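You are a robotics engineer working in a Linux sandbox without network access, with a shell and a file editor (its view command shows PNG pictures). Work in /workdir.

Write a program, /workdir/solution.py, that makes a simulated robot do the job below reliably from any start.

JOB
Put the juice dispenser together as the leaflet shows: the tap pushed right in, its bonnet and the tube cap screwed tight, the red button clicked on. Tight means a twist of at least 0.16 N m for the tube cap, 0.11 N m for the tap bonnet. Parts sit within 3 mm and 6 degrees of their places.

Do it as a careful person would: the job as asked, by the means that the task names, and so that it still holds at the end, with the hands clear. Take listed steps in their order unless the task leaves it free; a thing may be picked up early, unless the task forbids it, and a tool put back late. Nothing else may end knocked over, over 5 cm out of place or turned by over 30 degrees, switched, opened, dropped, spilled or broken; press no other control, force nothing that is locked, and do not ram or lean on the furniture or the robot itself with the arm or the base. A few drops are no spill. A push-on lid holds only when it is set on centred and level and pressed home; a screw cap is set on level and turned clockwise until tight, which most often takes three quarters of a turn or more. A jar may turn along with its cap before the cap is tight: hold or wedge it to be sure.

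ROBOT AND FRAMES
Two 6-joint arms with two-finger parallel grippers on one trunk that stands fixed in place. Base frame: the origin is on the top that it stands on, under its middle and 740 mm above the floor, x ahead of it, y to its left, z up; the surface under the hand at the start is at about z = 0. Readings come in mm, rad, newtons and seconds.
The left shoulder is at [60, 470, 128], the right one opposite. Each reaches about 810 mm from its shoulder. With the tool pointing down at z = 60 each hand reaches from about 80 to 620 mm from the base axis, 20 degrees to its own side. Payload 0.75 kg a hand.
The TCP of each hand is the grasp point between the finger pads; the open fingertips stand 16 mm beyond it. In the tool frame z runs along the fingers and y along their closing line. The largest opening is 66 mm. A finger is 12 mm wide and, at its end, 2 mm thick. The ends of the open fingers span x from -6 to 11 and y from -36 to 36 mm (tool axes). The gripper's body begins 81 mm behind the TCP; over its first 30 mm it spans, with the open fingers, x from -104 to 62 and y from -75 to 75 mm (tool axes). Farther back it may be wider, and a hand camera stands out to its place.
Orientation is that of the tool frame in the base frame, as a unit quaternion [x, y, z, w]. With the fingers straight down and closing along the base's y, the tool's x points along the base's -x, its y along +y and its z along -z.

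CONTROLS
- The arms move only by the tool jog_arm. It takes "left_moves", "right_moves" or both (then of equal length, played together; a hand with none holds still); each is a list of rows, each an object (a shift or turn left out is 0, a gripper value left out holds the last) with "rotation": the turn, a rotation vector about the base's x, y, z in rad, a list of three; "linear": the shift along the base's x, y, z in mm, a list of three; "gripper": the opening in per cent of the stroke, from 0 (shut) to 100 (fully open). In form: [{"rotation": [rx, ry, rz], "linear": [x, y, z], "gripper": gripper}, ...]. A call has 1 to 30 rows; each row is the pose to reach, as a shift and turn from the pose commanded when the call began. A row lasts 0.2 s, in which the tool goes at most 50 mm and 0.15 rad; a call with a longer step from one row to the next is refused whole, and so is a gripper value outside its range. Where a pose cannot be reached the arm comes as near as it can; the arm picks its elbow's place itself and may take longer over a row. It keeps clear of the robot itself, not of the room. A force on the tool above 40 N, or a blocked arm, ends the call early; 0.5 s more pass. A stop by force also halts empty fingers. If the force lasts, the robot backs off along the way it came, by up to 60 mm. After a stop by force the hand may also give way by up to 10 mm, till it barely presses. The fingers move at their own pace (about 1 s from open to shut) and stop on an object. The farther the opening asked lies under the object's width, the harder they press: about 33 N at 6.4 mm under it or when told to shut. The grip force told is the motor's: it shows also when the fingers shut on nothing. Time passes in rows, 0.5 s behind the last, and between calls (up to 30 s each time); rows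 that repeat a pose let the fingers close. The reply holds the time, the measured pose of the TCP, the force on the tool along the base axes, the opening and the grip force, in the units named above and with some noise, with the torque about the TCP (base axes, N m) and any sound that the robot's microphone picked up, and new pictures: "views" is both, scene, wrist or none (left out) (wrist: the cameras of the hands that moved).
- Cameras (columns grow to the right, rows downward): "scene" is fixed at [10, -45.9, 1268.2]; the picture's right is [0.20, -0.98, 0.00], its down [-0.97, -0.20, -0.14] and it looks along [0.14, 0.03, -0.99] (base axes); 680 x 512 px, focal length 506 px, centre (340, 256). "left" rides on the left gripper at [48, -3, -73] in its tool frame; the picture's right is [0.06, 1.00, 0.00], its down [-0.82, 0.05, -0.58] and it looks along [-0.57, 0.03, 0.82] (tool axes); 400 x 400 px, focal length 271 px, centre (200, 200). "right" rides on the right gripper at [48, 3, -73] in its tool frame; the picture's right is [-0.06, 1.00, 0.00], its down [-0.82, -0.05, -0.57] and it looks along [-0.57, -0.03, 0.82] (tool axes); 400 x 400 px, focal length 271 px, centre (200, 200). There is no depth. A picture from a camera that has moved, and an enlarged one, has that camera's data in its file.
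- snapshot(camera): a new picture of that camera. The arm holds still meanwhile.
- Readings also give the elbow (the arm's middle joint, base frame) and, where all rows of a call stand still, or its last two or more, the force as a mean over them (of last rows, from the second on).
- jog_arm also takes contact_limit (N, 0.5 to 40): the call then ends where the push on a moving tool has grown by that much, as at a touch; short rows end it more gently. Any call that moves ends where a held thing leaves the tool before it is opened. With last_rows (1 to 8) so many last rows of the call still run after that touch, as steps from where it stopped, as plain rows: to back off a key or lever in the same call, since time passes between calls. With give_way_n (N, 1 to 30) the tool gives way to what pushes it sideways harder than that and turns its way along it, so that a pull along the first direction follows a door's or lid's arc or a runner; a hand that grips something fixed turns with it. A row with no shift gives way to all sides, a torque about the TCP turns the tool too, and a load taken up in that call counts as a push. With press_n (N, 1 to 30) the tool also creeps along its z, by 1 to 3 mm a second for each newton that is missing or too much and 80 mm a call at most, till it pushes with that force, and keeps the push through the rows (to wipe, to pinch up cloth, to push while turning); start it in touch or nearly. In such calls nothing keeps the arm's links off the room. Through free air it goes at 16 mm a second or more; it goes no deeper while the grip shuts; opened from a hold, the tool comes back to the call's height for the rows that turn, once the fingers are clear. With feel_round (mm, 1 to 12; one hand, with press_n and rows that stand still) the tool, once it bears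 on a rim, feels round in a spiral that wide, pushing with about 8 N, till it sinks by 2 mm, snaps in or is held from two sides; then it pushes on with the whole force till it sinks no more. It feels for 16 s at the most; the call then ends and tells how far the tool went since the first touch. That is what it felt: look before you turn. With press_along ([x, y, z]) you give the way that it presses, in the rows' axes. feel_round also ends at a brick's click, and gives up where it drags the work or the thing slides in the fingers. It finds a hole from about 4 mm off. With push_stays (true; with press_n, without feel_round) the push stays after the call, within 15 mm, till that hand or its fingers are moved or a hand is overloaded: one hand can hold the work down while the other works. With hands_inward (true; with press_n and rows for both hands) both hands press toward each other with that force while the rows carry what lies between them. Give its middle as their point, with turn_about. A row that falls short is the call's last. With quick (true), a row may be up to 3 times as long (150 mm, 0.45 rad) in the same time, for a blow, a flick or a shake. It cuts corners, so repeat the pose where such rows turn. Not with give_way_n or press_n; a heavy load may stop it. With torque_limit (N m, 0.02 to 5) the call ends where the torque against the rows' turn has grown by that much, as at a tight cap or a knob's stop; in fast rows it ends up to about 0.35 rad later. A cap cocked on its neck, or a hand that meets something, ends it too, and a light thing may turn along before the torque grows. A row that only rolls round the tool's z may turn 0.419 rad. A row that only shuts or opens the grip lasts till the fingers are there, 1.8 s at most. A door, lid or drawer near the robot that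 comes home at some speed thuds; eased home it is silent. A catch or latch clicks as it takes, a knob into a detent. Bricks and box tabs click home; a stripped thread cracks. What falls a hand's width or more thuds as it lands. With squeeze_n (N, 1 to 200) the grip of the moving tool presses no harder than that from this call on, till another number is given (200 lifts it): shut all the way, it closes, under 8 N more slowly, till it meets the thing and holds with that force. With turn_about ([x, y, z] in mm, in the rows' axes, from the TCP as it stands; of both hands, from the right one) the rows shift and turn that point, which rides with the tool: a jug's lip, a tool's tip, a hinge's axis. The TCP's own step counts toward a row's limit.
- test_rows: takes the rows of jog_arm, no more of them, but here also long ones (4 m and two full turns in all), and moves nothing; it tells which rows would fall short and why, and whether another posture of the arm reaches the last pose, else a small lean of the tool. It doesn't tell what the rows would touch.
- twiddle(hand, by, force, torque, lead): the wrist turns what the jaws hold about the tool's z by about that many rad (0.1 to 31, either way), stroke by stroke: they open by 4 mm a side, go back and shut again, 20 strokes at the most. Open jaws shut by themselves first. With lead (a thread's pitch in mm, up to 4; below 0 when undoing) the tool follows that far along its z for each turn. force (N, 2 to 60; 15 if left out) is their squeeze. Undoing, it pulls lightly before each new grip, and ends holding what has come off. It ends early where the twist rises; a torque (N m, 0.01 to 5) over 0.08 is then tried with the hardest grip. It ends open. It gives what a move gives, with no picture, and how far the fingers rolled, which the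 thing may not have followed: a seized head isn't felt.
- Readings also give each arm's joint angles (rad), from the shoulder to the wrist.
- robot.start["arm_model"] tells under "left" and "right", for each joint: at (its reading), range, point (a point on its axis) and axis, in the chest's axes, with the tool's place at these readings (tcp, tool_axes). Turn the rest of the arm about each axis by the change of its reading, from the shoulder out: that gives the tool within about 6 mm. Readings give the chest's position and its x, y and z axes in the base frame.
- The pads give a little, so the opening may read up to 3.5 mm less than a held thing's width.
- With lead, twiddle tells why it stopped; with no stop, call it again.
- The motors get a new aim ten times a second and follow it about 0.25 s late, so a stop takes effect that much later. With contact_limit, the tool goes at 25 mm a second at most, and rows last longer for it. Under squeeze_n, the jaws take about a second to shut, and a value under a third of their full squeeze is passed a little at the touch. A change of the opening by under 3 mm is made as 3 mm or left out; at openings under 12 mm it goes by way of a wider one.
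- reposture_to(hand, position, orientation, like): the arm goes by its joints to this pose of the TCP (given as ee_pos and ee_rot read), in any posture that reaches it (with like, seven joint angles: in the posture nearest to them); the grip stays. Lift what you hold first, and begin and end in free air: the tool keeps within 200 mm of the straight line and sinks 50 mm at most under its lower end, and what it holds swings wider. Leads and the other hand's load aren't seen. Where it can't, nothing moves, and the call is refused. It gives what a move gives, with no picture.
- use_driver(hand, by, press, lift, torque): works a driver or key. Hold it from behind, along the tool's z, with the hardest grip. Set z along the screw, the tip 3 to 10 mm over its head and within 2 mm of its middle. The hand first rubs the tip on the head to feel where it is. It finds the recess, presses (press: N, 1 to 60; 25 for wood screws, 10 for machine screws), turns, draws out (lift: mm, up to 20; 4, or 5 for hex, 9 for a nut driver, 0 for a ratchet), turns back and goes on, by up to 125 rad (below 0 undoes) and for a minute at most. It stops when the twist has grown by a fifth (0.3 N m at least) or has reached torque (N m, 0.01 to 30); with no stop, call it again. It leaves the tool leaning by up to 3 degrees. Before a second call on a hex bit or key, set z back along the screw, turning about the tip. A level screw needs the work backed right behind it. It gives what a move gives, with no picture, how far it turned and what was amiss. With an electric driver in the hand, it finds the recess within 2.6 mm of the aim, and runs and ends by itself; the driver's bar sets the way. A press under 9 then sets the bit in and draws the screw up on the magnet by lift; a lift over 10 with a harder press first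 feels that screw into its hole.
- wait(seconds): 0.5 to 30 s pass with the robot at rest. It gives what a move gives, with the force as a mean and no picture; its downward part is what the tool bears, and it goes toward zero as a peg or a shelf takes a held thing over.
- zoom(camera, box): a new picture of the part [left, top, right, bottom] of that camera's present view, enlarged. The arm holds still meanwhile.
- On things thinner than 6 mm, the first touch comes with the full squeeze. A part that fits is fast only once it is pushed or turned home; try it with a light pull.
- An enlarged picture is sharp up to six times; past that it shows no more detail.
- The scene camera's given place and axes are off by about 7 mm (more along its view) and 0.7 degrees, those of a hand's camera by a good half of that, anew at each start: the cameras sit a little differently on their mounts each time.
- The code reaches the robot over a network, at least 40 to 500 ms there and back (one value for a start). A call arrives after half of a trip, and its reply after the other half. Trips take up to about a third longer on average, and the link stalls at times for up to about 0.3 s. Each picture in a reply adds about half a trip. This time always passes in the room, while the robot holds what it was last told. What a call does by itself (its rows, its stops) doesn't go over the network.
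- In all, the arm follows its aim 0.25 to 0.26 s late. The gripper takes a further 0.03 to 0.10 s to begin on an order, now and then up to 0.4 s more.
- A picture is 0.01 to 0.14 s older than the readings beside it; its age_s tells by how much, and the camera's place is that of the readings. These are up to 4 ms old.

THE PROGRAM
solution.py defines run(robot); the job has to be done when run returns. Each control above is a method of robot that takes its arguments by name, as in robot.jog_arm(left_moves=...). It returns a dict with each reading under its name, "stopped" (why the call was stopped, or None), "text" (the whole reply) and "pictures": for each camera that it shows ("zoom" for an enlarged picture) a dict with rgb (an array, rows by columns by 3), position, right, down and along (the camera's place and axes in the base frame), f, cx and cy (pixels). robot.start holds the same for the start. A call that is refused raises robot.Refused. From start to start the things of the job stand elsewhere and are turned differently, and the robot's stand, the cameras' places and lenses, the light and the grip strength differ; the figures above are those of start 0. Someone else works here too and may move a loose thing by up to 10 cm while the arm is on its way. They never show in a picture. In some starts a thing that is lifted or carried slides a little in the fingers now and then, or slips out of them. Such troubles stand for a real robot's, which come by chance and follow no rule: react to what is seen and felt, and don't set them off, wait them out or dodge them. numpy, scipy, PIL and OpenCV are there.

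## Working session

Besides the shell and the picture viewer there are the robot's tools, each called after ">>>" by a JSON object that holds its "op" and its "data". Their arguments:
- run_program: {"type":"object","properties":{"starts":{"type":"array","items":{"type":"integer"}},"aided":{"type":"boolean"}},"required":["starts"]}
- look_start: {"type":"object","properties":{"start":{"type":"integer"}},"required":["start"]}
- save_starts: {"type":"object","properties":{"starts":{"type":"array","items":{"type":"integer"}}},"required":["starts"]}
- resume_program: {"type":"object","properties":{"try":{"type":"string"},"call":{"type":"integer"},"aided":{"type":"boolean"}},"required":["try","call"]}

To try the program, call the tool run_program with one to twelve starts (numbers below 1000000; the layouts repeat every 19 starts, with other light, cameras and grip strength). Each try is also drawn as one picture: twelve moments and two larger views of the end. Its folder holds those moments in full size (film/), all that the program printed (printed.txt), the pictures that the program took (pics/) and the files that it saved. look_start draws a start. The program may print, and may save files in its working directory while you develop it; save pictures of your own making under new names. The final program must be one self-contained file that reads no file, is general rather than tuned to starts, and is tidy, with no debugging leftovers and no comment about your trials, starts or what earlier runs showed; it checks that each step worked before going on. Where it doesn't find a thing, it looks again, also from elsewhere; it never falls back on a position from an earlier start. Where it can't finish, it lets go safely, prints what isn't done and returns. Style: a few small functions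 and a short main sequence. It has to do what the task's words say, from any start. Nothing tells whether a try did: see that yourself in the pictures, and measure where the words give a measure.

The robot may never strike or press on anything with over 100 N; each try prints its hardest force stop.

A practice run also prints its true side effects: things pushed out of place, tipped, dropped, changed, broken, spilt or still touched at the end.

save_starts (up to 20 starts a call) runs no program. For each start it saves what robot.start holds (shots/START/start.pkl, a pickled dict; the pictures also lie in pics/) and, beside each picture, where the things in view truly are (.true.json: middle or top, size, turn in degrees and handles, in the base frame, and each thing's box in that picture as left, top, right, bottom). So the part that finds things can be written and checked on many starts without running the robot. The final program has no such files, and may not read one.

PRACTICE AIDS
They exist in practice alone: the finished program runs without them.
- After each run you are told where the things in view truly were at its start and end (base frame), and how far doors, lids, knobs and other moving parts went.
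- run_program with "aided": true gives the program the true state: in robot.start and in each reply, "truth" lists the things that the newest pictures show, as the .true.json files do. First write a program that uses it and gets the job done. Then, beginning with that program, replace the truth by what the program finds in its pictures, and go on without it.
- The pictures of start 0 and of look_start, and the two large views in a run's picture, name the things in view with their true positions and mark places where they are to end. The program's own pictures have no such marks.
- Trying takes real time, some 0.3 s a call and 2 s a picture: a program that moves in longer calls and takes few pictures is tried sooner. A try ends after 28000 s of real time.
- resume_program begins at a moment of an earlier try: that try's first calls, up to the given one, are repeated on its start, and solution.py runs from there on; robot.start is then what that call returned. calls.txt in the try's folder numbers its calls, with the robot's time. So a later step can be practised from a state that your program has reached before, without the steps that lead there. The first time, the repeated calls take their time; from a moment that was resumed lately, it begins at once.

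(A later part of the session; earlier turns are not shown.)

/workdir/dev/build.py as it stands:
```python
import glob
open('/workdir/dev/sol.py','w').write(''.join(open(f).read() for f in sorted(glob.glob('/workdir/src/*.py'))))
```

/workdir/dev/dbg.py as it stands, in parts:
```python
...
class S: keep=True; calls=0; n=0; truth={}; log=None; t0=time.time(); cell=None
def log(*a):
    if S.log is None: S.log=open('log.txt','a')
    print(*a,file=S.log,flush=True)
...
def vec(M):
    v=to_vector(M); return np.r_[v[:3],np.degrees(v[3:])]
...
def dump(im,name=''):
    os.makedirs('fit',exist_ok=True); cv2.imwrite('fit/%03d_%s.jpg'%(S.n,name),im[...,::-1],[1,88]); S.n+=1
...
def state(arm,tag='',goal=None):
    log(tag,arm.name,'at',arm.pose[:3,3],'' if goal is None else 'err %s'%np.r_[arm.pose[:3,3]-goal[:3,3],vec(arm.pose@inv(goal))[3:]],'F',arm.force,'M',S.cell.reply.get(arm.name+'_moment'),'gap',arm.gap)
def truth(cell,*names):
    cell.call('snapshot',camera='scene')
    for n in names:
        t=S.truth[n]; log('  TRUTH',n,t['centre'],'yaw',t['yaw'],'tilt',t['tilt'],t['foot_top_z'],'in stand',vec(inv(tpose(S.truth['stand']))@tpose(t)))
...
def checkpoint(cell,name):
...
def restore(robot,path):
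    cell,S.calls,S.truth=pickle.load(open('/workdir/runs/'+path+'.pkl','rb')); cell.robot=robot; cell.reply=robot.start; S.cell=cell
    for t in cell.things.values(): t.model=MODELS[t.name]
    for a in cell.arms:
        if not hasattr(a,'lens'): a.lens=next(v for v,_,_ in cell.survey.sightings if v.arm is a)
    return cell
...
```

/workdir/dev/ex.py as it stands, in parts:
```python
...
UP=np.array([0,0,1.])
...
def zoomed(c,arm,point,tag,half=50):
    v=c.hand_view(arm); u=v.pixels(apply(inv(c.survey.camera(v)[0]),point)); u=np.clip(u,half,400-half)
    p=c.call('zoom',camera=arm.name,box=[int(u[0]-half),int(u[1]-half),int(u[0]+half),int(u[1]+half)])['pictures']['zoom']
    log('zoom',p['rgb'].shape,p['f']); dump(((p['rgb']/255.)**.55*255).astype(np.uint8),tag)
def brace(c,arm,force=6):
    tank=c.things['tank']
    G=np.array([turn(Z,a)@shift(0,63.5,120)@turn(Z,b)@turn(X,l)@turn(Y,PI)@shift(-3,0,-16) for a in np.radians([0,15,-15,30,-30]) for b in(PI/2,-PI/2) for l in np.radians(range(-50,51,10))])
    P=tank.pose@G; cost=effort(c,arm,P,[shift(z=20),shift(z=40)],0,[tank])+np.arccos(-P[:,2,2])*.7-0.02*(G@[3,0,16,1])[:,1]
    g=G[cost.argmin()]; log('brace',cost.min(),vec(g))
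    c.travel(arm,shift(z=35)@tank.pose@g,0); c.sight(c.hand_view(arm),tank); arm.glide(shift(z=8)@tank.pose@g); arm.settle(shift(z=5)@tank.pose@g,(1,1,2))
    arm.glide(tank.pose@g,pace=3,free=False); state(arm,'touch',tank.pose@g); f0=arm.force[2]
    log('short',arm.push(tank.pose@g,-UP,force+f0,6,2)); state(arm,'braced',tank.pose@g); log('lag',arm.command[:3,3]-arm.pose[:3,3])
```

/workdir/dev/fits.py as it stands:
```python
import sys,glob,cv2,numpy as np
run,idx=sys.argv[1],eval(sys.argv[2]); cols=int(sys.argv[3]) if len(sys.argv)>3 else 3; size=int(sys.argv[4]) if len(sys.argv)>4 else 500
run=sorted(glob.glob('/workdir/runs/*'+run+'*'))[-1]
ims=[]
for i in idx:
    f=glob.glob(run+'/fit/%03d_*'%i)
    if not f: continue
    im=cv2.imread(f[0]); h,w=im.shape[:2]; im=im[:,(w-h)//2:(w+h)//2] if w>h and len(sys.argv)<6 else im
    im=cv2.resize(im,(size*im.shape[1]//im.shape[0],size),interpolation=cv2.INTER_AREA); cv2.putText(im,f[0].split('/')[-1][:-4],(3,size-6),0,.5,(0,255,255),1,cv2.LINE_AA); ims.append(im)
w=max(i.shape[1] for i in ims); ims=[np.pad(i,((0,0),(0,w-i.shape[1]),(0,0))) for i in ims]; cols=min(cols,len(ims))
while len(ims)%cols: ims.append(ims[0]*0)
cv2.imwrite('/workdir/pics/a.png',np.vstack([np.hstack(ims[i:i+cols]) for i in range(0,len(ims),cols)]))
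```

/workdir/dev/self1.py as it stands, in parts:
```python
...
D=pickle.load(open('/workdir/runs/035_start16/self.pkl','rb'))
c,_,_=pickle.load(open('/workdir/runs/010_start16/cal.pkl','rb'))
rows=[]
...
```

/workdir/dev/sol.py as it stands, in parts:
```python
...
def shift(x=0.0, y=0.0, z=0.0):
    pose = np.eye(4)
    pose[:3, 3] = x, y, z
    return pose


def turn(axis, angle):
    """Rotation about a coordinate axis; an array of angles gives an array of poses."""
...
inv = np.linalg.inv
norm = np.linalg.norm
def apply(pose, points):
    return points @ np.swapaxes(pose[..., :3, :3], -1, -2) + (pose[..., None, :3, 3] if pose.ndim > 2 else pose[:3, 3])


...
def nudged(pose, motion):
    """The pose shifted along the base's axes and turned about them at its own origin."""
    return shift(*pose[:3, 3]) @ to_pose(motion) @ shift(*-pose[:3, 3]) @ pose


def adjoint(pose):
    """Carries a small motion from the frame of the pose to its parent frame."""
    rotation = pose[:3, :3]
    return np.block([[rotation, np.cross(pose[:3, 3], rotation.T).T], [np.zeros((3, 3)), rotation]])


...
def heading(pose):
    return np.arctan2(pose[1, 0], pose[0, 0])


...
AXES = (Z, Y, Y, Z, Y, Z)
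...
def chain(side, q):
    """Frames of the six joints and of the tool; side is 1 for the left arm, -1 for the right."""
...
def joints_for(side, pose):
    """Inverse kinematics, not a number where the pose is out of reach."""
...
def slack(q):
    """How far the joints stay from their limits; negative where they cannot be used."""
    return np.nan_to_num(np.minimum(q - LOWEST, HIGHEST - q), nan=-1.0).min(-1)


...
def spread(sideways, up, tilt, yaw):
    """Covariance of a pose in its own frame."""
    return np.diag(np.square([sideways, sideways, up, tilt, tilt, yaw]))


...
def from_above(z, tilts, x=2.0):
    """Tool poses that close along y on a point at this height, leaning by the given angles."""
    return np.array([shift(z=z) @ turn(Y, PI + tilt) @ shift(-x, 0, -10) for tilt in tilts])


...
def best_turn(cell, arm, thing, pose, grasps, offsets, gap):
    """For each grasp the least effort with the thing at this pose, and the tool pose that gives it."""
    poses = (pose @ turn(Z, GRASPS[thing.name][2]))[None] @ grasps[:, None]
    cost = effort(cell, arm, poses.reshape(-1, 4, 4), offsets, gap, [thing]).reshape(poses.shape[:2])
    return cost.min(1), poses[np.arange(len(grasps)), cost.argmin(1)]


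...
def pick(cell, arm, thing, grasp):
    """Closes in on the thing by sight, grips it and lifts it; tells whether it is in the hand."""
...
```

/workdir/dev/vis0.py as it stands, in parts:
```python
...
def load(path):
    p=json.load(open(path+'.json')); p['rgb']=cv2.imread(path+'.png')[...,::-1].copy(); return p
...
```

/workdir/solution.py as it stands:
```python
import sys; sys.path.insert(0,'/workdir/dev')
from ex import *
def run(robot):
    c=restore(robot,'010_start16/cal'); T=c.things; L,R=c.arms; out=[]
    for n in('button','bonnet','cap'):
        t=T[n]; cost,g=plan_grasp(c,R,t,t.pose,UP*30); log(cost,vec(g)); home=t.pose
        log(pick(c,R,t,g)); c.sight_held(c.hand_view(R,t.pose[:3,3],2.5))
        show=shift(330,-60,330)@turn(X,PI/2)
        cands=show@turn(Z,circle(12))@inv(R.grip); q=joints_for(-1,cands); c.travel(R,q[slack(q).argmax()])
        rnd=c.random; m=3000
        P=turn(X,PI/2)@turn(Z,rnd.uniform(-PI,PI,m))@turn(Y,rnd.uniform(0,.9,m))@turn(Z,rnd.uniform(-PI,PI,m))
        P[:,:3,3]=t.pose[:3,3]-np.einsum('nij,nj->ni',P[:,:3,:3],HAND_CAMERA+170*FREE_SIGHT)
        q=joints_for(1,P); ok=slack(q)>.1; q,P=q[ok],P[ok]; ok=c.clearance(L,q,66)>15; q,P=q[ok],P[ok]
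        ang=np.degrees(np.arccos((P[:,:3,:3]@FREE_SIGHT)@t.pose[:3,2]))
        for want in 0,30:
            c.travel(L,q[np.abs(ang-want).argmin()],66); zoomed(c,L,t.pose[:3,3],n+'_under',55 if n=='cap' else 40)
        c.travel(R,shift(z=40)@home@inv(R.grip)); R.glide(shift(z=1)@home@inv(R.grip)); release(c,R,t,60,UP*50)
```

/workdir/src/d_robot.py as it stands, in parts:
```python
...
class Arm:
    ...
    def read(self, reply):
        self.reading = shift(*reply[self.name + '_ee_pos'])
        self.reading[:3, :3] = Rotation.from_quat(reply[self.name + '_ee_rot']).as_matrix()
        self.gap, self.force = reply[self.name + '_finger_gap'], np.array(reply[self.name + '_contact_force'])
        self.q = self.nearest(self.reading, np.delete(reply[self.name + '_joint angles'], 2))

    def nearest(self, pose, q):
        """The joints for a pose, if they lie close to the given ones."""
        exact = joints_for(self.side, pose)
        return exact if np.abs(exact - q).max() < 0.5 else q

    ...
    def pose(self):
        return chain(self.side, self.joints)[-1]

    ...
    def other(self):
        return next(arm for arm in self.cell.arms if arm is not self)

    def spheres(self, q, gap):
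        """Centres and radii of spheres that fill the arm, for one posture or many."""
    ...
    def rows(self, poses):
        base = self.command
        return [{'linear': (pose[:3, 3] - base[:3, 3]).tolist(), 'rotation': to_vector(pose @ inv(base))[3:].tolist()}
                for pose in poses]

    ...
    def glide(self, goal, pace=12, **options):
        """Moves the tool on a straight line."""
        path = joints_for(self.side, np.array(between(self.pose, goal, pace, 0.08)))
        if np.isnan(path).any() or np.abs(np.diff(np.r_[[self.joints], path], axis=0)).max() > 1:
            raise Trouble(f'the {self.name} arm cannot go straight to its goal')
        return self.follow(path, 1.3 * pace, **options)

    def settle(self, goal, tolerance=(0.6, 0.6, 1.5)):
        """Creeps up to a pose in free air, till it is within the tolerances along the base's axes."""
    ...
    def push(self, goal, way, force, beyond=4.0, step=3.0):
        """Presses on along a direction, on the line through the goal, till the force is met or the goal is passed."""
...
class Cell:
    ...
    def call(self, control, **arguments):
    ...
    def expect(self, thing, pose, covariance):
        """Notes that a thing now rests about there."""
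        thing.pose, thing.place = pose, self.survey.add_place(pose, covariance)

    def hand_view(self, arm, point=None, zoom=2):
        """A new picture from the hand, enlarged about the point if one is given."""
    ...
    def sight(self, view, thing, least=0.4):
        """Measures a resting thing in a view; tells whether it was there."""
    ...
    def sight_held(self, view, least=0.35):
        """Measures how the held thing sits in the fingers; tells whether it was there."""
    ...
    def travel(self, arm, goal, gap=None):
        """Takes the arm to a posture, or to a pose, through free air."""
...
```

>>> {"op": "resume_program", "data": {"try": "runs/010_start16", "call": 29, "aided": true}}

```text
start 16: the program crashed; ended at 106 s after 14 calls; force stops 0; side effects: jd button is still touched; picture: runs/036_start16/film.png
truly, at the start (base frame, mm): dispenser stand middle [215.0, -18.0, 74.0], turned -103.0 degrees; drip pan middle [481.0, 12.0, 8.0], turned -77.0 degrees; drip grid middle [195.0, 154.0, 11.0], turned 150.0 degrees; cooling block middle [174.0, 347.0, 11.0], turned -171.0 degrees; juice tank middle [375.0, 314.0, 60.0], turned -27.0 degrees; tap body middle [367.0, -488.0, 12.0], turned 29.0 degrees; valve plunger middle [135.0, -342.0, 35.0], turned -112.0 degrees; ice tube middle [467.0, -103.0, 60.0], turned -118.0 degrees; tank lid middle [360.0, -320.0, 24.0], turned -101.0 degrees; tap bonnet middle [168.0, -184.0, 8.0], turned 80.0 degrees; tap button middle [185.0, -425.0, 8.0], turned -87.0 degrees; tube cap middle [336.0, -194.0, 8.0], turned -1.0 degrees; tap holder middle [167.0, -317.0, 14.0], turned -112.0 degrees; leaflet middle [565.0, -388.0, 133.0], turned -90.0 degrees
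truly, at the end (base frame, mm): dispenser stand middle [215.0, -18.0, 74.0], turned -103.0 degrees; drip pan middle [481.0, 12.0, 8.0], turned -77.0 degrees; drip grid middle [195.0, 154.0, 11.0], turned 150.0 degrees; cooling block middle [174.0, 347.0, 11.0], turned -171.0 degrees; juice tank middle [375.0, 314.0, 60.0], turned -27.0 degrees; tap body middle [367.0, -488.0, 12.0], turned 29.0 degrees; valve plunger middle [135.0, -342.0, 35.0], turned -112.0 degrees; tank lid middle [360.0, -320.0, 24.0], turned -101.0 degrees; tap bonnet middle [168.0, -184.0, 8.0], turned 80.0 degrees; tap button middle [334.0, -61.0, 314.0], turned 0.0 degrees; tube cap middle [336.0, -194.0, 8.0], turned -1.0 degrees; tap holder middle [167.0, -317.0, 14.0], turned -112.0 degrees
Traceback (most recent call last):
  File "solution.py", line 12, in run
    P[:,:3,3]=t.pose[:3,3]-np.einsum('nij,nj->ni',P[:,:3,:3],HAND_CAMERA+170*FREE_SIGHT)
                           ~~~~~~~~~^^^^^^^^^^^^^^^^^^^^^^^^^^^^^^^^^^^^^^^^^^^^^^^^^^^^
ValueError: einstein sum subscripts string contains too many subscripts for operand 1
```

```bash
cd /workdir; cat runs/036_start16/log.txt | cut -c1-160 | grep -v "stand\|holder"; I=$(ls runs/036_start16/fit | grep under | cut -c1-3 | sed 's/^0*//' | tr '\n' ','); python3 dev/fits.py 036_start16 "[$I]" 6 330
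```

```text
1.51265175639522 [ -2.    5.5  17.3 134.2 -94.   28.5]
  fit 0 right button score 0.84 n 47 surprise 0.2 moved [ 1.1  1.  -0.1  0.   0.  -0. ] vs truth [ 2.   1.  -0.1  0.   0.  -0. ]
  fit 1 right button score 0.83 n 60 surprise 0.4 moved [ 0.2  0.2 -0.1  0.   0.  -0. ] vs truth [ 2.1  1.2 -0.1  0.   0.  -0. ]
  fit 2 right button score 0.84 n 49 surprise 0.4 moved [ 0.2 -0.7 -0.1 -0.  -0.1  0. ] vs truth [ 1.4  1.3 -0.3  0.7 -0.2 -0.1]
True
  fit 3 right button score 0.87 n 128 surprise 0.3 moved [ 0.1  0.2 -0.1  0.6 -0.2  0.1] vs truth [ 1.5  1.6 -0.4  1.3 -0.5 -0. ]Traceback (most recent call last):
  File "/workdir/dev/fits.py", line 10, in <module>
    w=max(i.shape[1] for i in ims); ims=[np.pad(i,((0,0),(0,w-i.shape[1]),(0,0))) for i in ims]; cols=min(cols,len(ims))
ValueError: max() iterable argument is empty
```

View /workdir/pics/a.png

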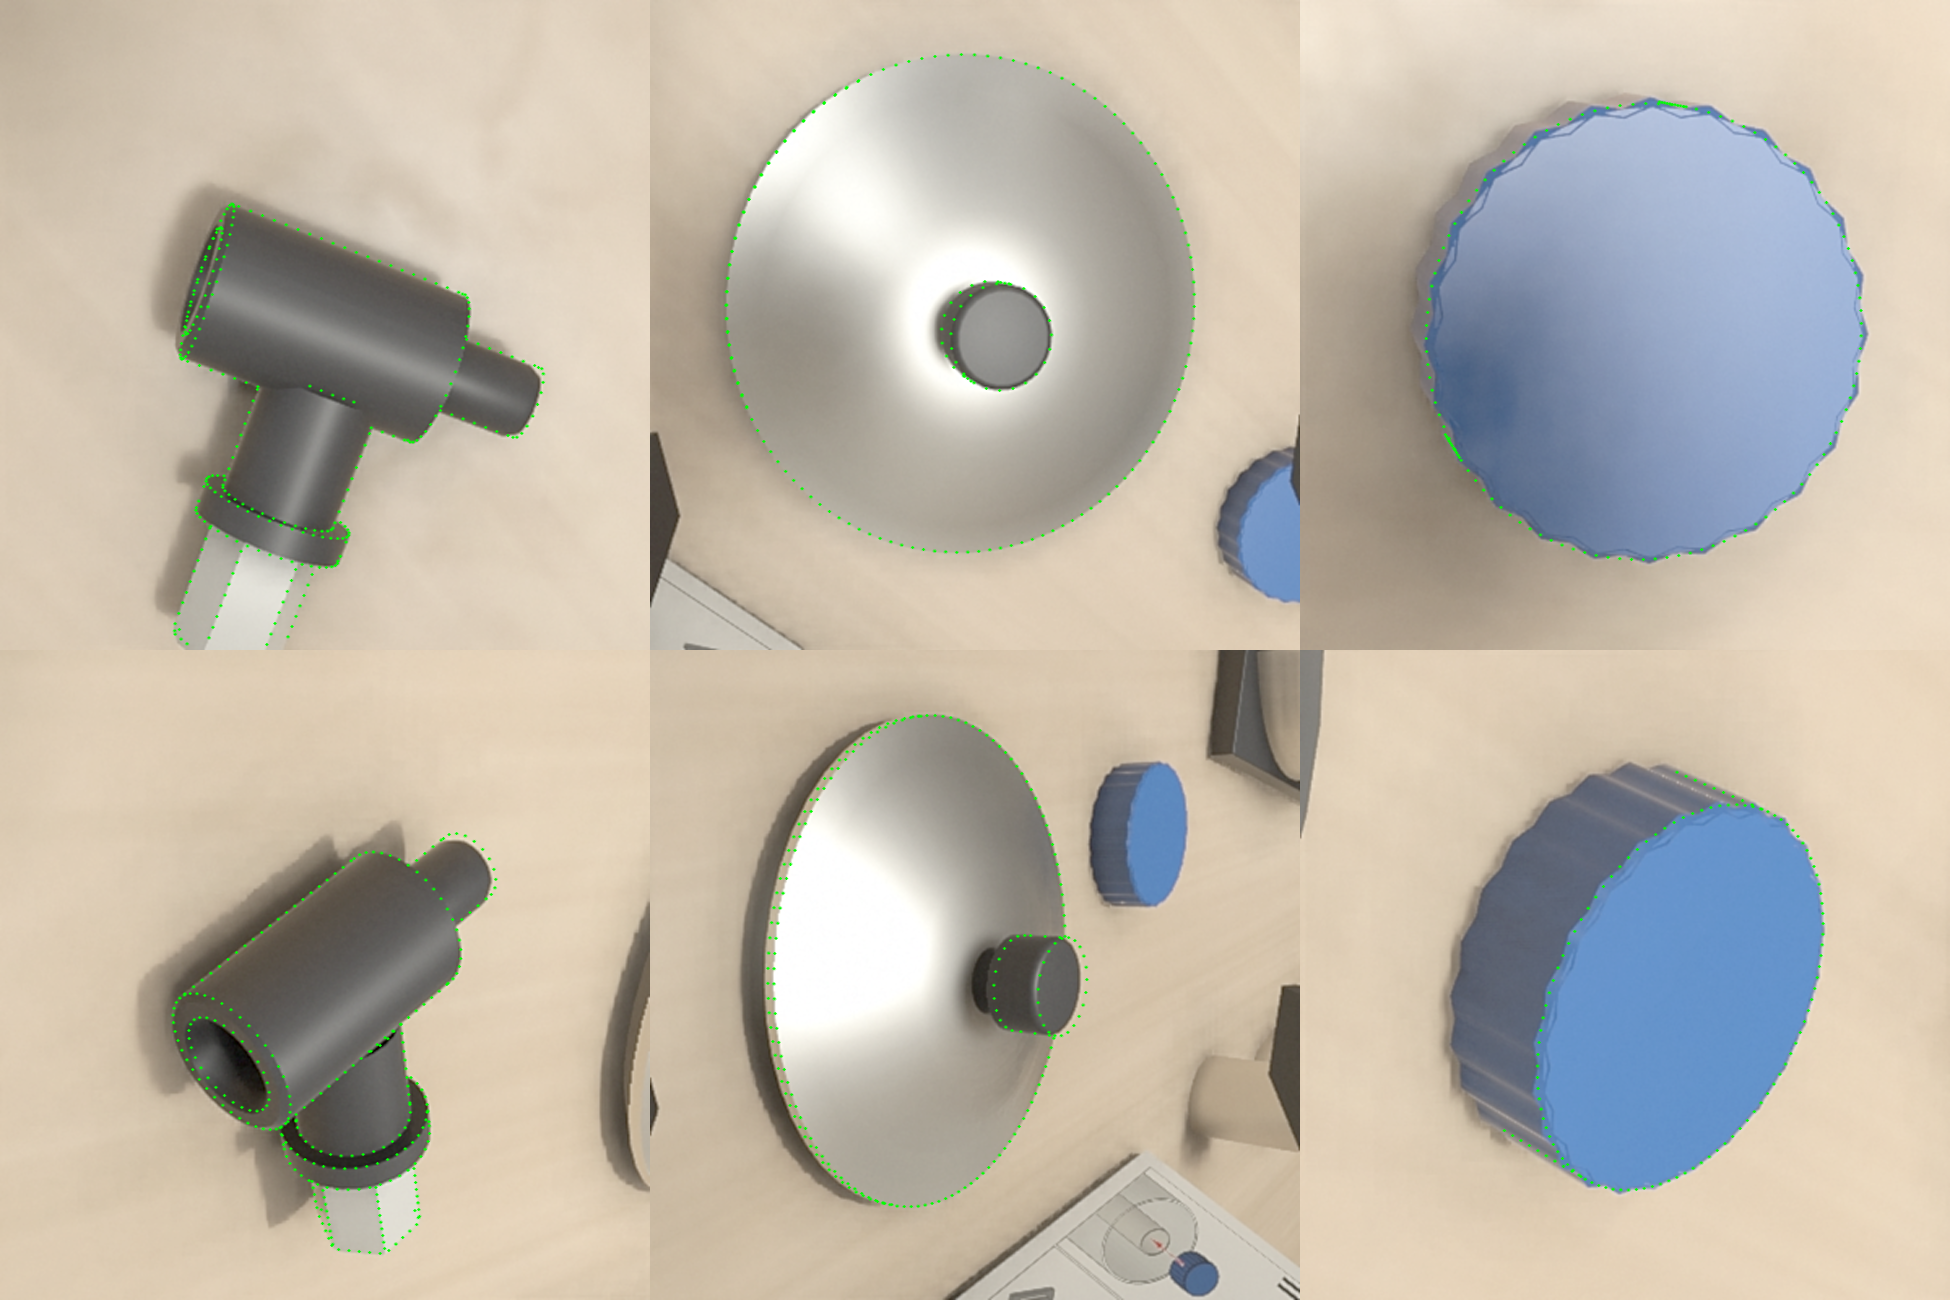

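```bash
cd /workdir; sed -i "s/np.einsum('nij,nj->ni',P\[:,:3,:3\],HAND_CAMERA+170\*FREE_SIGHT)/P[:,:3,:3]@(HAND_CAMERA+170*FREE_SIGHT)/" solution.py; sed -i 's/^ARM_BASE = .*/ARM_BASE = [Tube(113, -128, -44), Tube(50, -128, 50)]/' src/d_robot.py; cd dev; python3 build.py
```

```text
(no output)
```

>>> {"op": "resume_program", "data": {"try": "runs/010_start16", "call": 29, "aided": true}}

```text
start 16: the program ran to its end; ended at 239 s after 79 calls; force stops 0; side effects: none; picture: runs/037_start16/film.png
truly, at the start (base frame, mm): dispenser stand middle [215.0, -18.0, 74.0], turned -103.0 degrees; drip pan middle [481.0, 12.0, 8.0], turned -77.0 degrees; drip grid middle [195.0, 154.0, 11.0], turned 150.0 degrees; cooling block middle [174.0, 347.0, 11.0], turned -171.0 degrees; juice tank middle [375.0, 314.0, 60.0], turned -27.0 degrees; tap body middle [367.0, -488.0, 12.0], turned 29.0 degrees; valve plunger middle [135.0, -342.0, 35.0], turned -112.0 degrees; ice tube middle [467.0, -103.0, 60.0], turned -118.0 degrees; tank lid middle [360.0, -320.0, 24.0], turned -101.0 degrees; tap bonnet middle [168.0, -184.0, 8.0], turned 80.0 degrees; tap button middle [185.0, -425.0, 8.0], turned -87.0 degrees; tube cap middle [336.0, -194.0, 8.0], turned -1.0 degrees; tap holder middle [167.0, -317.0, 14.0], turned -112.0 degrees; leaflet middle [565.0, -388.0, 133.0], turned -90.0 degrees
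truly, at the end (base frame, mm): dispenser stand middle [215.0, -18.0, 74.0], turned -103.0 degrees; drip pan middle [481.0, 12.0, 8.0], turned -77.0 degrees; drip grid middle [195.0, 154.0, 11.0], turned 150.0 degrees; cooling block middle [174.0, 347.0, 11.0], turned -171.0 degrees; juice tank middle [375.0, 314.0, 60.0], turned -27.0 degrees; tap body middle [367.0, -488.0, 12.0], turned 29.0 degrees; valve plunger middle [134.0, -338.0, 35.0], turned -111.0 degrees; ice tube middle [467.0, -103.0, 60.0], turned -118.0 degrees; tank lid middle [360.0, -320.0, 24.0], turned -101.0 degrees; tap bonnet middle [164.0, -184.0, 8.0], turned 84.0 degrees; tap button middle [181.0, -426.0, 8.0], turned -85.0 degrees; tube cap middle [333.0, -196.0, 8.0], turned 3.0 degrees; tap holder middle [166.0, -314.0, 14.0], turned -112.0 degrees; leaflet middle [565.0, -388.0, 133.0], turned -90.0 degrees
```

```bash
cd /workdir; cat runs/037_start16/log.txt | cut -c1-160 | grep -v "stand\|holder"; I=$(ls runs/037_start16/fit | grep under | cut -c1-3 | sed 's/^0*//' | tr '\n' ','); rm pics/a.png; python3 dev/fits.py 037_start16 "[$I]" 6 330
```

```text
1.6726517563952201 [ -2.    5.5  17.3 134.2 -94.   28.5]
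  fit 0 right button score 0.84 n 47 surprise 0.2 moved [ 1.1  1.  -0.1  0.   0.  -0. ] vs truth [ 2.   1.  -0.1  0.   0.  -0. ]
  fit 1 right button score 0.83 n 60 surprise 0.3 moved [ 0.2  0.2 -0.1  0.   0.  -0. ] vs truth [ 2.1  1.2 -0.1  0.   0.  -0. ]
  fit 2 right button score 0.84 n 49 surprise 0.2 moved [-0.2  0.3 -0.3  0.3  0.1 -0. ] vs truth [ 1.7  0.6 -0.2  0.8  0.6 -0.2]
True
  fit 3 right button score 0.86 n 128 surprise 0.2 moved [ 0.   0.1 -0.1  0.3 -0.1  0.1] vs truth [ 1.7  0.7 -0.4  1.2  0.5 -0.1]
zoom (400, 400, 3) 1354.8
zoom (400, 400, 3) 1354.8
open right at [ 187.8 -425.2   18.8]  F [ 2.3 -0.3  3.8] M [0.02, 0.12, -0.03] gap 60.1
0.46585642049761605 [ -0.    0.   19.  -31.3 177.3   0. ]
  fit 6 right bonnet score 0.54 n 95 surprise 0.4 moved [-0.1 -3.4  0.   0.  -0.  -0. ] vs truth [-1.3 -1.2  0.   0.  -0.  -0. ]
  fit 7 right bonnet score 0.50 n 108 surprise 0.9 moved [ 0.5  0.6  0.1 -0.  -0.   0. ] vs truth [-0.8 -0.5  0.1 -0.  -0.1  0. ]
  fit 8 right bonnet score 0.62 n 81 surprise 0.7 moved [ 0.9  0.5  0.5  0.3 -1.1 -0. ] vs truth [-0.8 -1.   0.1  0.3 -0.9 -2.9]
True
  fit 9 right bonnet score 0.48 n 197 surprise 1.1 moved [-0.1 -0.1  0.2 -1.2  2.5  0. ] vs truth [-1.  -1.1  0.3 -0.8  1.7 -2.9]
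zoom (400, 400, 3) 1354.8
zoom (400, 400, 3) 1354.8
open right at [ 164.8 -186.7   19.8]  F [-1. -1. -1.] M [0.17, -0.04, -0.06] gap 60.0
0.3757334771534504 [  0.   -0.   19.  -76.1 163.1   0. ]
  fit 12 right cap score 0.65 n 100 surprise 0.3 moved [-0.4 -0.2  0.1  0.  -0.   0. ] vs truth [ 1.7 -2.   0.1  0.  -0.   0. ]
  fit 13 right cap score 0.59 n 123 surprise 0.2 moved [-0.1 -0.   0.1 -0.  -0.1  0. ] vs truth [ 1.7 -1.9  0.1 -0.  -0.1  0. ]
  fit 14 right cap score 0.61 n 108 surprise 0.3 moved [ 0.4  0.1 -0.2  0.2 -0.6  0. ] vs truth [ 1.9 -2.  -0.2  0.2 -0.7  0.1]
True
  fit 15 right cap score 0.42 n 273 surprise 0.2 moved [ 0.   0.1  0.   0.5 -0.1 -0. ] vs truth [ 1.9 -1.9 -0.2  0.7 -0.8  0.1]
zoom (400, 400, 3) 985.3
zoom (400, 400, 3) 985.3
open right at [ 334.5 -196.8   17. ]  F [ 0.9 -0.1  1.1] M [-0.09, 0.03, 0.03] gap 59.8
```

View /workdir/pics/a.png

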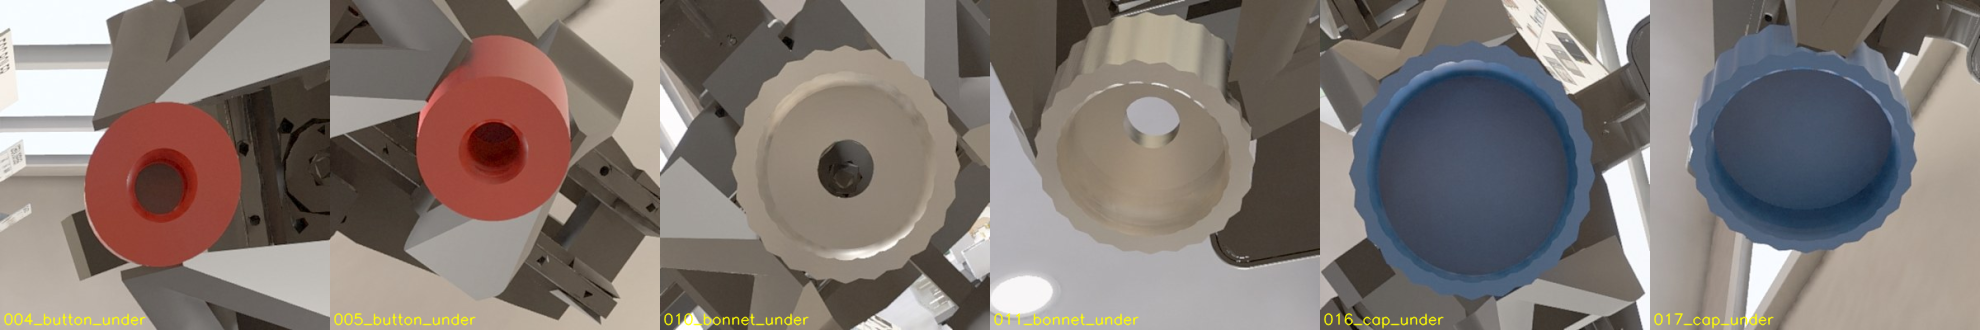

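```bash
cd /workdir; python3 - <<'E'
p='/workdir/dev/ex.py'; s=open(p).read()
s=s.replace("np.radians([0,15,-15,30,-30])","np.radians([45,-45,52,-52,60,-60])")
s+='''
def over_stem(c,arm,spin,contact,seat):
    """contact, seat: heights of the held thing's foot below the stem's top"""
    T=c.things; tap,pl=T['tap'],T['plunger']; thing=arm.held
    def tool(d,b=0,e=(0,0)):
        top=apply(pl.pose,np.array([0,0,50.2])); return shift(*top)@turn(Z,heading(tap.pose))@shift(z=d)@spin@inv(arm.grip)@shift(e[0]-b,e[1])
    c.travel(arm,tool(25,30))
    for e in((0,0),(.8,0),(-.8,0),(0,0),(1.4,0),(-1.4,0)):
        for d,b in((25,30),(9,21)):
            arm.glide(tool(d,b)); v=c.hand_view(arm,tap.pose[:3,3]+(0,0,45),2.2); c.sight_held(v); c.sight(v,tap)
            c.expect(pl,tap.pose@shift(z=-6.3),spread(1.,.7,.04,.01)); c.sight(v,pl); log('tap',vec(inv(T['stand'].pose)@tap.pose),'pl',vec(inv(tap.pose)@pl.pose))
        arm.glide(tool(8,0,e),pace=6); arm.settle(tool(6,0,e),(1,1,2)); arm.glide(tool(contact+4,0,e),pace=5)
        arm.settle(tool(contact+3,0,e),(.35,.35,1)); state(arm,'hover',tool(contact+3,0,e)); truth(c,thing.name,'plunger')
        arm.glide(tool(seat,0,e),pace=3,free=False); state(arm,'down',tool(seat,0,e)); truth(c,thing.name,'plunger','tap')
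        if arm.pose[2,3]-tool(seat)[2,3]<3.5: return tool
        arm.glide(tool(12,0,e),pace=5)
'''
open(p,'w').write(s)
E
cat > solution.py <<'E'
import sys; sys.path.insert(0,'/workdir/dev')
from ex import *
def run(robot):
    c=restore(robot,'027_start16/plunger'); T=c.things; st=T['stand']; tap=T['tap']; tank=T['tank']; L,R=c.arms; pl=T['plunger']; bo=T['bonnet']
    R.glide(shift(z=30)@R.pose)
    swing=adjoint(shift(y=121.5))
    tapcov=swing@spread(1.5,.5,.003,.05)@swing.T+spread(1,.7,.015,.01)
    c.expect(tap,st.pose@shift(0,-121.5,155),tapcov)
    c.expect(pl,tap.pose@shift(z=-6.3),spread(1.5,1,.03,.01))
    G=from_above(9,[0],0)
    cost,P=best_turn(c,R,bo,bo.pose,G,[shift(z=60)],55); g=inv(bo.pose)@P[0]
    log(pick(c,R,bo,g)); log('grip',vec(R.grip@g))
    brace(c,L,10); truth(c,'tank','tap')
    spin=turn(Z,ROUND[14])@G[0]@inv(g)
    tool=over_stem(c,R,spin,-13,-20.5)
    checkpoint(c,'bothrough')
    goal=shift(*tap.pose[:3,3])@shift(z=20)@shift(*-bo.pose[:3,3])@R.pose
    log('short',R.push(goal,-UP,R.force[2]+5,12,2)); state(R,'pushed',goal); truth(c,'bonnet','plunger','tap','tank')
    log(S.truth['bonnet'])
    zoomed(c,R,apply(bo.pose,np.array([0,0,0.])),'bonnet',70)
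    checkpoint(c,'boset')
E
```

```text
(no output)
```

>>> {"op": "resume_program", "data": {"try": "runs/027_start16", "call": 342, "aided": true}}

```text
start 16: the program crashed; ended at 631 s after 41 calls; force stops 0; side effects: jd tank is still touched; jd bonnet is still touched; picture: runs/038_start16/film.png
truly, at the start (base frame, mm): dispenser stand middle [215.0, -18.0, 74.0], turned -103.0 degrees; drip pan middle [481.0, 12.0, 8.0], turned -77.0 degrees; drip grid middle [195.0, 154.0, 11.0], turned 150.0 degrees; cooling block middle [174.0, 347.0, 11.0], turned -171.0 degrees; juice tank middle [375.0, 314.0, 60.0], turned -27.0 degrees; tap body middle [367.0, -488.0, 12.0], turned 29.0 degrees; valve plunger middle [135.0, -342.0, 35.0], turned -112.0 degrees; ice tube middle [467.0, -103.0, 60.0], turned -118.0 degrees; tank lid middle [360.0, -320.0, 24.0], turned -101.0 degrees; tap bonnet middle [168.0, -184.0, 8.0], turned 80.0 degrees; tap button middle [185.0, -425.0, 8.0], turned -87.0 degrees; tube cap middle [336.0, -194.0, 8.0], turned -1.0 degrees; tap holder middle [167.0, -317.0, 14.0], turned -112.0 degrees; leaflet middle [565.0, -388.0, 133.0], turned -90.0 degrees
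truly, at the end (base frame, mm): dispenser stand middle [215.0, -19.0, 74.0], turned -103.0 degrees; drip pan middle [141.0, 0.0, 14.0], turned -103.0 degrees; drip grid middle [141.0, -1.0, 21.0], turned 77.0 degrees; cooling block middle [259.0, -29.0, 123.0], turned -103.0 degrees; juice tank middle [248.0, -26.0, 195.0], turned -106.0 degrees; tap body middle [163.0, -2.0, 150.0], turned -106.0 degrees; valve plunger middle [141.0, 5.0, 173.0], turned 164.0 degrees; ice tube middle [467.0, -103.0, 60.0], turned -118.0 degrees; tank lid middle [360.0, -320.0, 24.0], turned -101.0 degrees; tap bonnet middle [144.0, 25.0, 219.0], turned 20.0 degrees; tap button middle [185.0, -425.0, 8.0], turned -87.0 degrees; tube cap middle [336.0, -194.0, 8.0], turned -1.0 degrees; tap holder middle [167.0, -316.0, 14.0], turned -112.0 degrees
Traceback (most recent call last):
  File "solution.py", line 15, in run
    tool=over_stem(c,R,spin,-13,-20.5)
  File "/workdir/dev/ex.py", line 48, in over_stem
    c.travel(arm,tool(25,30))
    ~~~~~~~~^^^^^^^^^^^^^^^^^
  File "/workdir/dev/sol.py", line 815, in travel
    raise Trouble(f'the {arm.name} arm was stopped: {stopped}')
sol.Trouble: the right arm was stopped: out of reach
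```

```bash
cd /workdir; cat runs/038_start16/log.txt | cut -c1-190
```

```text
  fit 0 right bonnet score 0.57 n 91 surprise 0.6 moved [ 0.7 -4.3 -0.  -0.1 -0.   0. ] vs truth [-0.5 -2.1 -0.  -0.1 -0.   0. ]
  fit 1 right bonnet score 0.53 n 108 surprise 0.4 moved [ 0.4  0.   0.  -0.  -0.  -0. ] vs truth [-0.1 -2.   0.  -0.  -0.  -0. ]
  fit 2 right bonnet score 0.56 n 83 surprise 0.5 moved [-0.4 -0.4  0.1 -0.5 -0.6  0. ] vs truth [-0.4 -2.1  0.3 -0.7 -0.6 -0.3]
True
grip [ 0.  -0.2  0.1  0.7 -0.4  0.2]
brace -0.3878582038121916 [-48.4  37.1 133.9  62.6 151.2  40.5]
  fit 3 left tank score 0.45 n 57 surprise 0.8 moved [0.  0.8 0.1 0.1 0.  0. ] vs truth [1.7 2.  0.3 0.2 0.4 0.7]
touch left at [308.6   7.2 269.6] err [ 1.   0.4  0.   0.  -0.   0.3] F [ 4.2 -8.1  2.5] M [0.16, 0.13, 0.03] gap 0.0
short -0.41553696000704576
braced left at [309.3   6.7 269.2] err [ 1.8 -0.1 -0.4 -1.  -0.7  0.4] F [ 0.9  2.4 15.4] M [0.11, 0.08, 0.02] gap 0.0
lag [  3.2 -10.   -1.6]
  TRUTH tank [249.0, -27.0, 195.0] yaw -103.0 tilt 0 [135.0, 256.0] in stand [  0.1   1.9 135.    0.    0.    0. ]
  TRUTH tap [162.0, -7.0, 151.0] yaw -103.0 tilt 1 [123.0, 180.0] in stand [   0.2 -120.6  155.3    0.     0.     0. ]
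  slow route 1.9s 4
  #383 t=631 jog_arm {} STOP: None | right hand out of reach, approached as far as the arm can: row 23 (row 23: the arm would meet the other arm; short by 15.0 mm and 0.035 rad)
```

```bash
cd /workdir; tail -4 runs/038_start16/calls.txt; cat > solution.py <<'E'
import sys; sys.path.insert(0,'/workdir/dev')
from ex import *
def run(robot):
    c=restore(robot,'027_start16/plunger'); T=c.things; L,R=c.arms; out=[]; rnd=np.random.default_rng(0)
    c.call('wait',seconds=.5); R.command=R.reading
    others,sizes=L.spheres(L.q,L.gap)
    def gapto(q):
        ce,ra=R.spheres(q,R.gap); return (norm(ce[...,:,None,:]-others,axis=-1)-ra[:,None]-sizes).min((-1,-2))
    for k in range(300):
        while 1:
            P=shift(*(L.pose[:3,3]+rnd.uniform((-230,-260,-60),(200,20,120))))@turn(Z,rnd.uniform(-PI,PI))@turn(Y,PI+rnd.uniform(-.7,.7))@turn(Z,rnd.uniform(-PI,PI))
            q=joints_for(-1,P)
            if slack(q)>0 and -10<gapto(q)<60 and abs(q[3])<1.2:
                back=joints_for(-1,shift(y=-100)@P)
                if slack(back)>0 and gapto(np.linspace(R.q,back,8)).min()>60: break
        path=list(chain(-1,np.r_[np.linspace(R.q,back,7)[1:],np.linspace(back,q,3)[1:]])[-1])
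        try: txt=robot.test_rows(right_moves=R.rows(path))['text']
        except robot.Refused as e: txt='REFUSED %s'%e
        out.append((q,txt))
    pickle.dump((L.q,L.gap,R.gap,out),open('other.pkl','wb'))
E
```

```text
380 621.3 s jog_arm
381 622.6 s jog_arm
382 623.0 s snapshot
383 630.7 s jog_arm
```

>>> {"op": "resume_program", "data": {"try": "runs/038_start16", "call": 381, "aided": true}}

```text
start 16: the program ran to its end; ended at 743 s after 301 calls; force stops 0; side effects: jd tank is still touched; jd bonnet is still touched; picture: runs/039_start16/film.png
truly, at the start (base frame, mm): dispenser stand middle [215.0, -18.0, 74.0], turned -103.0 degrees; drip pan middle [481.0, 12.0, 8.0], turned -77.0 degrees; drip grid middle [195.0, 154.0, 11.0], turned 150.0 degrees; cooling block middle [174.0, 347.0, 11.0], turned -171.0 degrees; juice tank middle [375.0, 314.0, 60.0], turned -27.0 degrees; tap body middle [367.0, -488.0, 12.0], turned 29.0 degrees; valve plunger middle [135.0, -342.0, 35.0], turned -112.0 degrees; ice tube middle [467.0, -103.0, 60.0], turned -118.0 degrees; tank lid middle [360.0, -320.0, 24.0], turned -101.0 degrees; tap bonnet middle [168.0, -184.0, 8.0], turned 80.0 degrees; tap button middle [185.0, -425.0, 8.0], turned -87.0 degrees; tube cap middle [336.0, -194.0, 8.0], turned -1.0 degrees; tap holder middle [167.0, -317.0, 14.0], turned -112.0 degrees; leaflet middle [565.0, -388.0, 133.0], turned -90.0 degrees
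truly, at the end (base frame, mm): dispenser stand middle [215.0, -19.0, 74.0], turned -103.0 degrees; drip pan middle [141.0, 0.0, 14.0], turned -103.0 degrees; drip grid middle [141.0, -1.0, 21.0], turned 77.0 degrees; cooling block middle [259.0, -30.0, 123.0], turned -103.0 degrees; juice tank middle [249.0, -27.0, 195.0], turned -104.0 degrees; tap body middle [162.0, -6.0, 150.0], turned -104.0 degrees; valve plunger middle [140.0, -1.0, 173.0], turned 169.0 degrees; ice tube middle [467.0, -103.0, 60.0], turned -118.0 degrees; tank lid middle [360.0, -320.0, 24.0], turned -101.0 degrees; tap bonnet middle [169.0, -181.0, 50.0], turned 82.0 degrees; tube cap middle [336.0, -194.0, 8.0], turned -1.0 degrees; tap holder middle [167.0, -316.0, 14.0], turned -112.0 degrees; leaflet middle [565.0, -388.0, 133.0], turned -90.0 degrees
```

```bash
cd /workdir/dev; cat > self2.py <<'E'
from dbg import *
import collections,re
lq,lg,rg,D=pickle.load(open('/workdir/runs/039_start16/other.pkl','rb'))
c,_,_=pickle.load(open('/workdir/runs/010_start16/cal.pkl','rb')); L,R=c.arms
C=collections.Counter(re.sub(r'[-\d.]+','N',t)[:100] for _,t in D); print(C.most_common(6))
others,sizes=L.spheres(lq,lg); res=[]
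for q,t in D:
    if 'joint' in t: continue
    ce,ra=R.spheres(q,rg); d=norm(ce[:,None]-others,axis=-1)-ra[:,None]-sizes; i,j=np.unravel_index(d.argmin(),d.shape)
    res.append(('other arm' in t,d.min(),d[::2,::3].min(),apply(inv(chain(-1,q)[-1]),ce[i]),ra[i],apply(inv(chain(1,lq)[-1]),others[j]),sizes[j]))
for lo in range(-10,60,5): print(lo,sum(r[0] for r in res if lo<=r[1]<lo+5),sum(not r[0] for r in res if lo<=r[1]<lo+5))
for r in sorted([r for r in res if r[0]],key=lambda r:-r[1])[:14]: print(round(r[1]),round(r[2]),*r[3:])
E
python3 self2.py
```

```text
[('every row is in reach', 280), ('right hand would fall short: row N, N, N (row N: joint N at its end (N is at the shoulder); short by', 17), ('right hand would fall short: row N (row N: the arm would meet the other arm; short by N mm and N rad', 3)]
-10 0 4
-5 0 10
0 2 18
5 0 17
10 1 10
15 0 18
20 0 23
25 0 31
30 0 21
35 0 22
40 0 29
45 0 22
50 0 25
55 0 30
14 17 [ 52.   0. -87.] 13.0 [ -97.  -12. -119.] 19.0
3 3 [  -8.   -0. -160.] 38.0 [-10.  68. -88.] 10.0
1 1 [  -8.    0. -160.] 38.0 [ -97.   12. -119.] 19.0
```

```bash
cd /workdir; cat > solution.py <<'E'
import sys; sys.path.insert(0,'/workdir/dev')
from ex import *
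def run(robot):
    c=restore(robot,'010_start16/cal'); T=c.things; L,R=c.arms; out=[]; rnd=np.random.default_rng(0)
    for arm,P in((L,shift(380,130,16)@turn(Y,PI)),(R,shift(290,-420,16)@turn(Y,PI+.3))):
        c.travel(arm,shift(z=30)@P,0); arm.glide(P,pace=4,free=False); q0=arm.nearest(arm.command,arm.q); blk=[]
        base=arm.command
        for k in range(24):
            cmd=nudged(base,np.r_[rnd.uniform(-9,9,2),rnd.uniform(-16,-6),rnd.uniform(-.03,.03,3)])
            arm.jog([cmd]*3); blk.append((arm.side,arm.q,arm.nearest(cmd,arm.q),c.reply[arm.name+'_mean force'],c.reply[arm.name+'_moment'],c.reply[arm.name+'_joint angles']))
        for k in range(8):
            c.call('wait',seconds=5); state(arm,'wait'); log(c.reply[arm.name+'_mean force'])
        out.append(blk); arm.glide(shift(z=30)@P)
        for k in range(6):
            c.call('wait',seconds=5); state(arm,'free'); log(c.reply[arm.name+'_mean force'])
    pickle.dump(out,open('dyn.pkl','wb'))
E
```

```text
(no output)
```

>>> {"op": "resume_program", "data": {"try": "runs/010_start16", "call": 29, "aided": true}}

```text
start 16: the program crashed; ended at 217 s after 44 calls; force stops 1, the hardest at 48 N; side effects: none; picture: runs/040_start16/film.png
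truly, at the start (base frame, mm): dispenser stand middle [215.0, -18.0, 74.0], turned -103.0 degrees; drip pan middle [481.0, 12.0, 8.0], turned -77.0 degrees; drip grid middle [195.0, 154.0, 11.0], turned 150.0 degrees; cooling block middle [174.0, 347.0, 11.0], turned -171.0 degrees; juice tank middle [375.0, 314.0, 60.0], turned -27.0 degrees; tap body middle [367.0, -488.0, 12.0], turned 29.0 degrees; valve plunger middle [135.0, -342.0, 35.0], turned -112.0 degrees; ice tube middle [467.0, -103.0, 60.0], turned -118.0 degrees; tank lid middle [360.0, -320.0, 24.0], turned -101.0 degrees; tap bonnet middle [168.0, -184.0, 8.0], turned 80.0 degrees; tap button middle [185.0, -425.0, 8.0], turned -87.0 degrees; tube cap middle [336.0, -194.0, 8.0], turned -1.0 degrees; tap holder middle [167.0, -317.0, 14.0], turned -112.0 degrees; leaflet middle [565.0, -388.0, 133.0], turned -90.0 degrees
truly, at the end (base frame, mm): dispenser stand middle [215.0, -18.0, 74.0], turned -103.0 degrees; drip pan middle [481.0, 12.0, 8.0], turned -77.0 degrees; drip grid middle [195.0, 154.0, 11.0], turned 150.0 degrees; cooling block middle [174.0, 347.0, 11.0], turned -171.0 degrees; juice tank middle [375.0, 314.0, 60.0], turned -27.0 degrees; valve plunger middle [135.0, -342.0, 35.0], turned -112.0 degrees; ice tube middle [467.0, -103.0, 60.0], turned -118.0 degrees; tank lid middle [360.0, -320.0, 24.0], turned -101.0 degrees; tap bonnet middle [168.0, -184.0, 8.0], turned 80.0 degrees; tap button middle [185.0, -425.0, 8.0], turned -87.0 degrees; tube cap middle [336.0, -194.0, 8.0], turned -1.0 degrees; tap holder middle [167.0, -317.0, 14.0], turned -112.0 degrees; leaflet middle [565.0, -388.0, 133.0], turned -90.0 degrees
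Traceback (most recent call last):
  File "solution.py", line 10, in run
    arm.jog([cmd]*3); blk.append((arm.side,arm.q,arm.nearest(cmd,arm.q),c.reply[arm.name+'_mean force'],c.reply[arm.name+'_moment'],c.reply[arm.name+'_joint angles']))
                                                                        ~~~~~~~^^^^^^^^^^^^^^^^^^^^^^^^
KeyError: 'right_mean force'
```

```bash
cd /workdir/dev; cut -c1-120 ../runs/040_start16/log.txt | paste - - | head -16; python3 - <<'E'
from dbg import *
np.set_printoptions(precision=2)
for blk in pickle.load(open('/workdir/runs/040_start16/dyn.pkl','rb')):
    T=[];D=[]
    for side,q,qc,F,M,ja in blk:
        fr=chain(side,q); J=np.zeros((6,6))
        for j,ax in enumerate(AXES):
            w=fr[j][:3,ax]*(-side if ax==Z else 1); J[:,j]=np.r_[np.cross(w,fr[-1][:3,3]-fr[j][:3,3])/1000,w]
        T.append(-J.T@np.r_[F,M]); D.append(qc-q)
    T,D=np.array(T),np.array(D)
    for j in range(6):
        p=np.polyfit(D[:,j],T[:,j],1); print(j,'K %.1f Nm/rad off %.2f Nm (%.2f deg) rms %.3f range %.2f'%(p[0],p[1],np.degrees(-p[1]/p[0]),np.std(T[:,j]-np.polyval(p,D[:,j])),np.ptp(T[:,j])))
E
```

```text
  #56 t=132 wait {'seconds': 5} STOP: None | 	wait left at [386.5 127.   16.9]  F [-12.5  11.   18.4] M [-0.13, -0.02, 0.03] gap 0.0
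[-12.44, 11.09, 18.24]	  #57 t=138 wait {'seconds': 5} STOP: None | 
wait left at [386.5 127.   16.9]  F [-12.2  11.7  18.3] M [-0.08, 0.03, 0.07] gap 0.0	[-12.57, 11.15, 18.15]
  #58 t=144 wait {'seconds': 5} STOP: None | 	wait left at [386.5 127.   16.9]  F [-12.2  11.4  18.2] M [-0.07, -0.01, 0.09] gap 0.0
[-12.48, 11.16, 18.21]	  #59 t=150 wait {'seconds': 5} STOP: None | 
wait left at [386.5 127.   16.9]  F [-11.9  10.5  17.6] M [-0.13, 0.01, 0.05] gap 0.0	[-12.59, 11.17, 18.26]
  #60 t=156 wait {'seconds': 5} STOP: None | 	wait left at [386.6 126.9  16.9]  F [-12.3  11.   18.3] M [-0.11, -0.04, 0.04] gap 0.0
[-12.53, 11.12, 18.28]	  #61 t=162 wait {'seconds': 5} STOP: None | 
wait left at [386.6 126.9  16.9]  F [-13.9  10.8  17.7] M [-0.07, 0.02, 0.05] gap 0.0	[-12.54, 11.09, 18.23]
  #62 t=168 wait {'seconds': 5} STOP: None | 	wait left at [386.6 126.9  16.9]  F [-13.   10.8  18.3] M [-0.1, 0.02, 0.06] gap 0.0
[-12.45, 11.02, 18.2]	  #63 t=174 wait {'seconds': 5} STOP: None | 
wait left at [386.6 126.9  16.9]  F [-13.1  10.8  18.5] M [-0.09, 0.0, 0.08] gap 0.0	[-12.5, 11.13, 18.16]
  #65 t=181 wait {'seconds': 5} STOP: None | 	free left at [379.4 133.3  43.4]  F [ 4.7 -4.6 -1.5] M [-0.16, -0.07, 0.04] gap 0.0
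[5.17, -5.11, -2.29]	  #66 t=187 wait {'seconds': 5} STOP: None | 
free left at [379.4 133.3  43.4]  F [ 6.8 -6.6 -2.1] M [-0.2, -0.12, 0.01] gap 0.0	[5.16, -5.36, -2.19]
  #67 t=193 wait {'seconds': 5} STOP: None | 	free left at [379.4 133.4  43.4]  F [ 4.8 -4.  -2.5] M [-0.17, -0.12, 0.02] gap 0.0Traceback (most recent call last):
  File "<stdin>", line 3, in <module>
FileNotFoundError: [Errno 2] No such file or directory: '/workdir/runs/040_start16/dyn.pkl'
```

```bash
cd /workdir; sed -i "s/c.reply\[arm.name+'_mean force'\],c.reply/c.reply.get(arm.name+'_mean force',arm.force),c.reply/; /for k in range(8):/,+1d; /for k in range(6):/,+1d; s/shift(290,-420,16)@turn(Y,PI+.3)/shift(400,-190,16)@turn(Y,PI+.3)/; s/uniform(-16,-6)/uniform(-12,-5)/; s/uniform(-9,9,2)/uniform(-7,7,2)/" solution.py; sed -i "s/shift(400,-190,16)/shift(270,-230,16)/" solution.py; cat solution.py | tail -8
```

```text
    for arm,P in((L,shift(380,130,16)@turn(Y,PI)),(R,shift(270,-230,16)@turn(Y,PI+.3))):
        c.travel(arm,shift(z=30)@P,0); arm.glide(P,pace=4,free=False); q0=arm.nearest(arm.command,arm.q); blk=[]
        base=arm.command
        for k in range(24):
            cmd=nudged(base,np.r_[rnd.uniform(-7,7,2),rnd.uniform(-12,-5),rnd.uniform(-.03,.03,3)])
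            arm.jog([cmd]*3); blk.append((arm.side,arm.q,arm.nearest(cmd,arm.q),c.reply.get(arm.name+'_mean force',arm.force),c.reply[arm.name+'_moment'],c.reply[arm.name+'_joint angles']))
        out.append(blk); arm.glide(shift(z=30)@P)
    pickle.dump(out,open('dyn.pkl','wb'))
```

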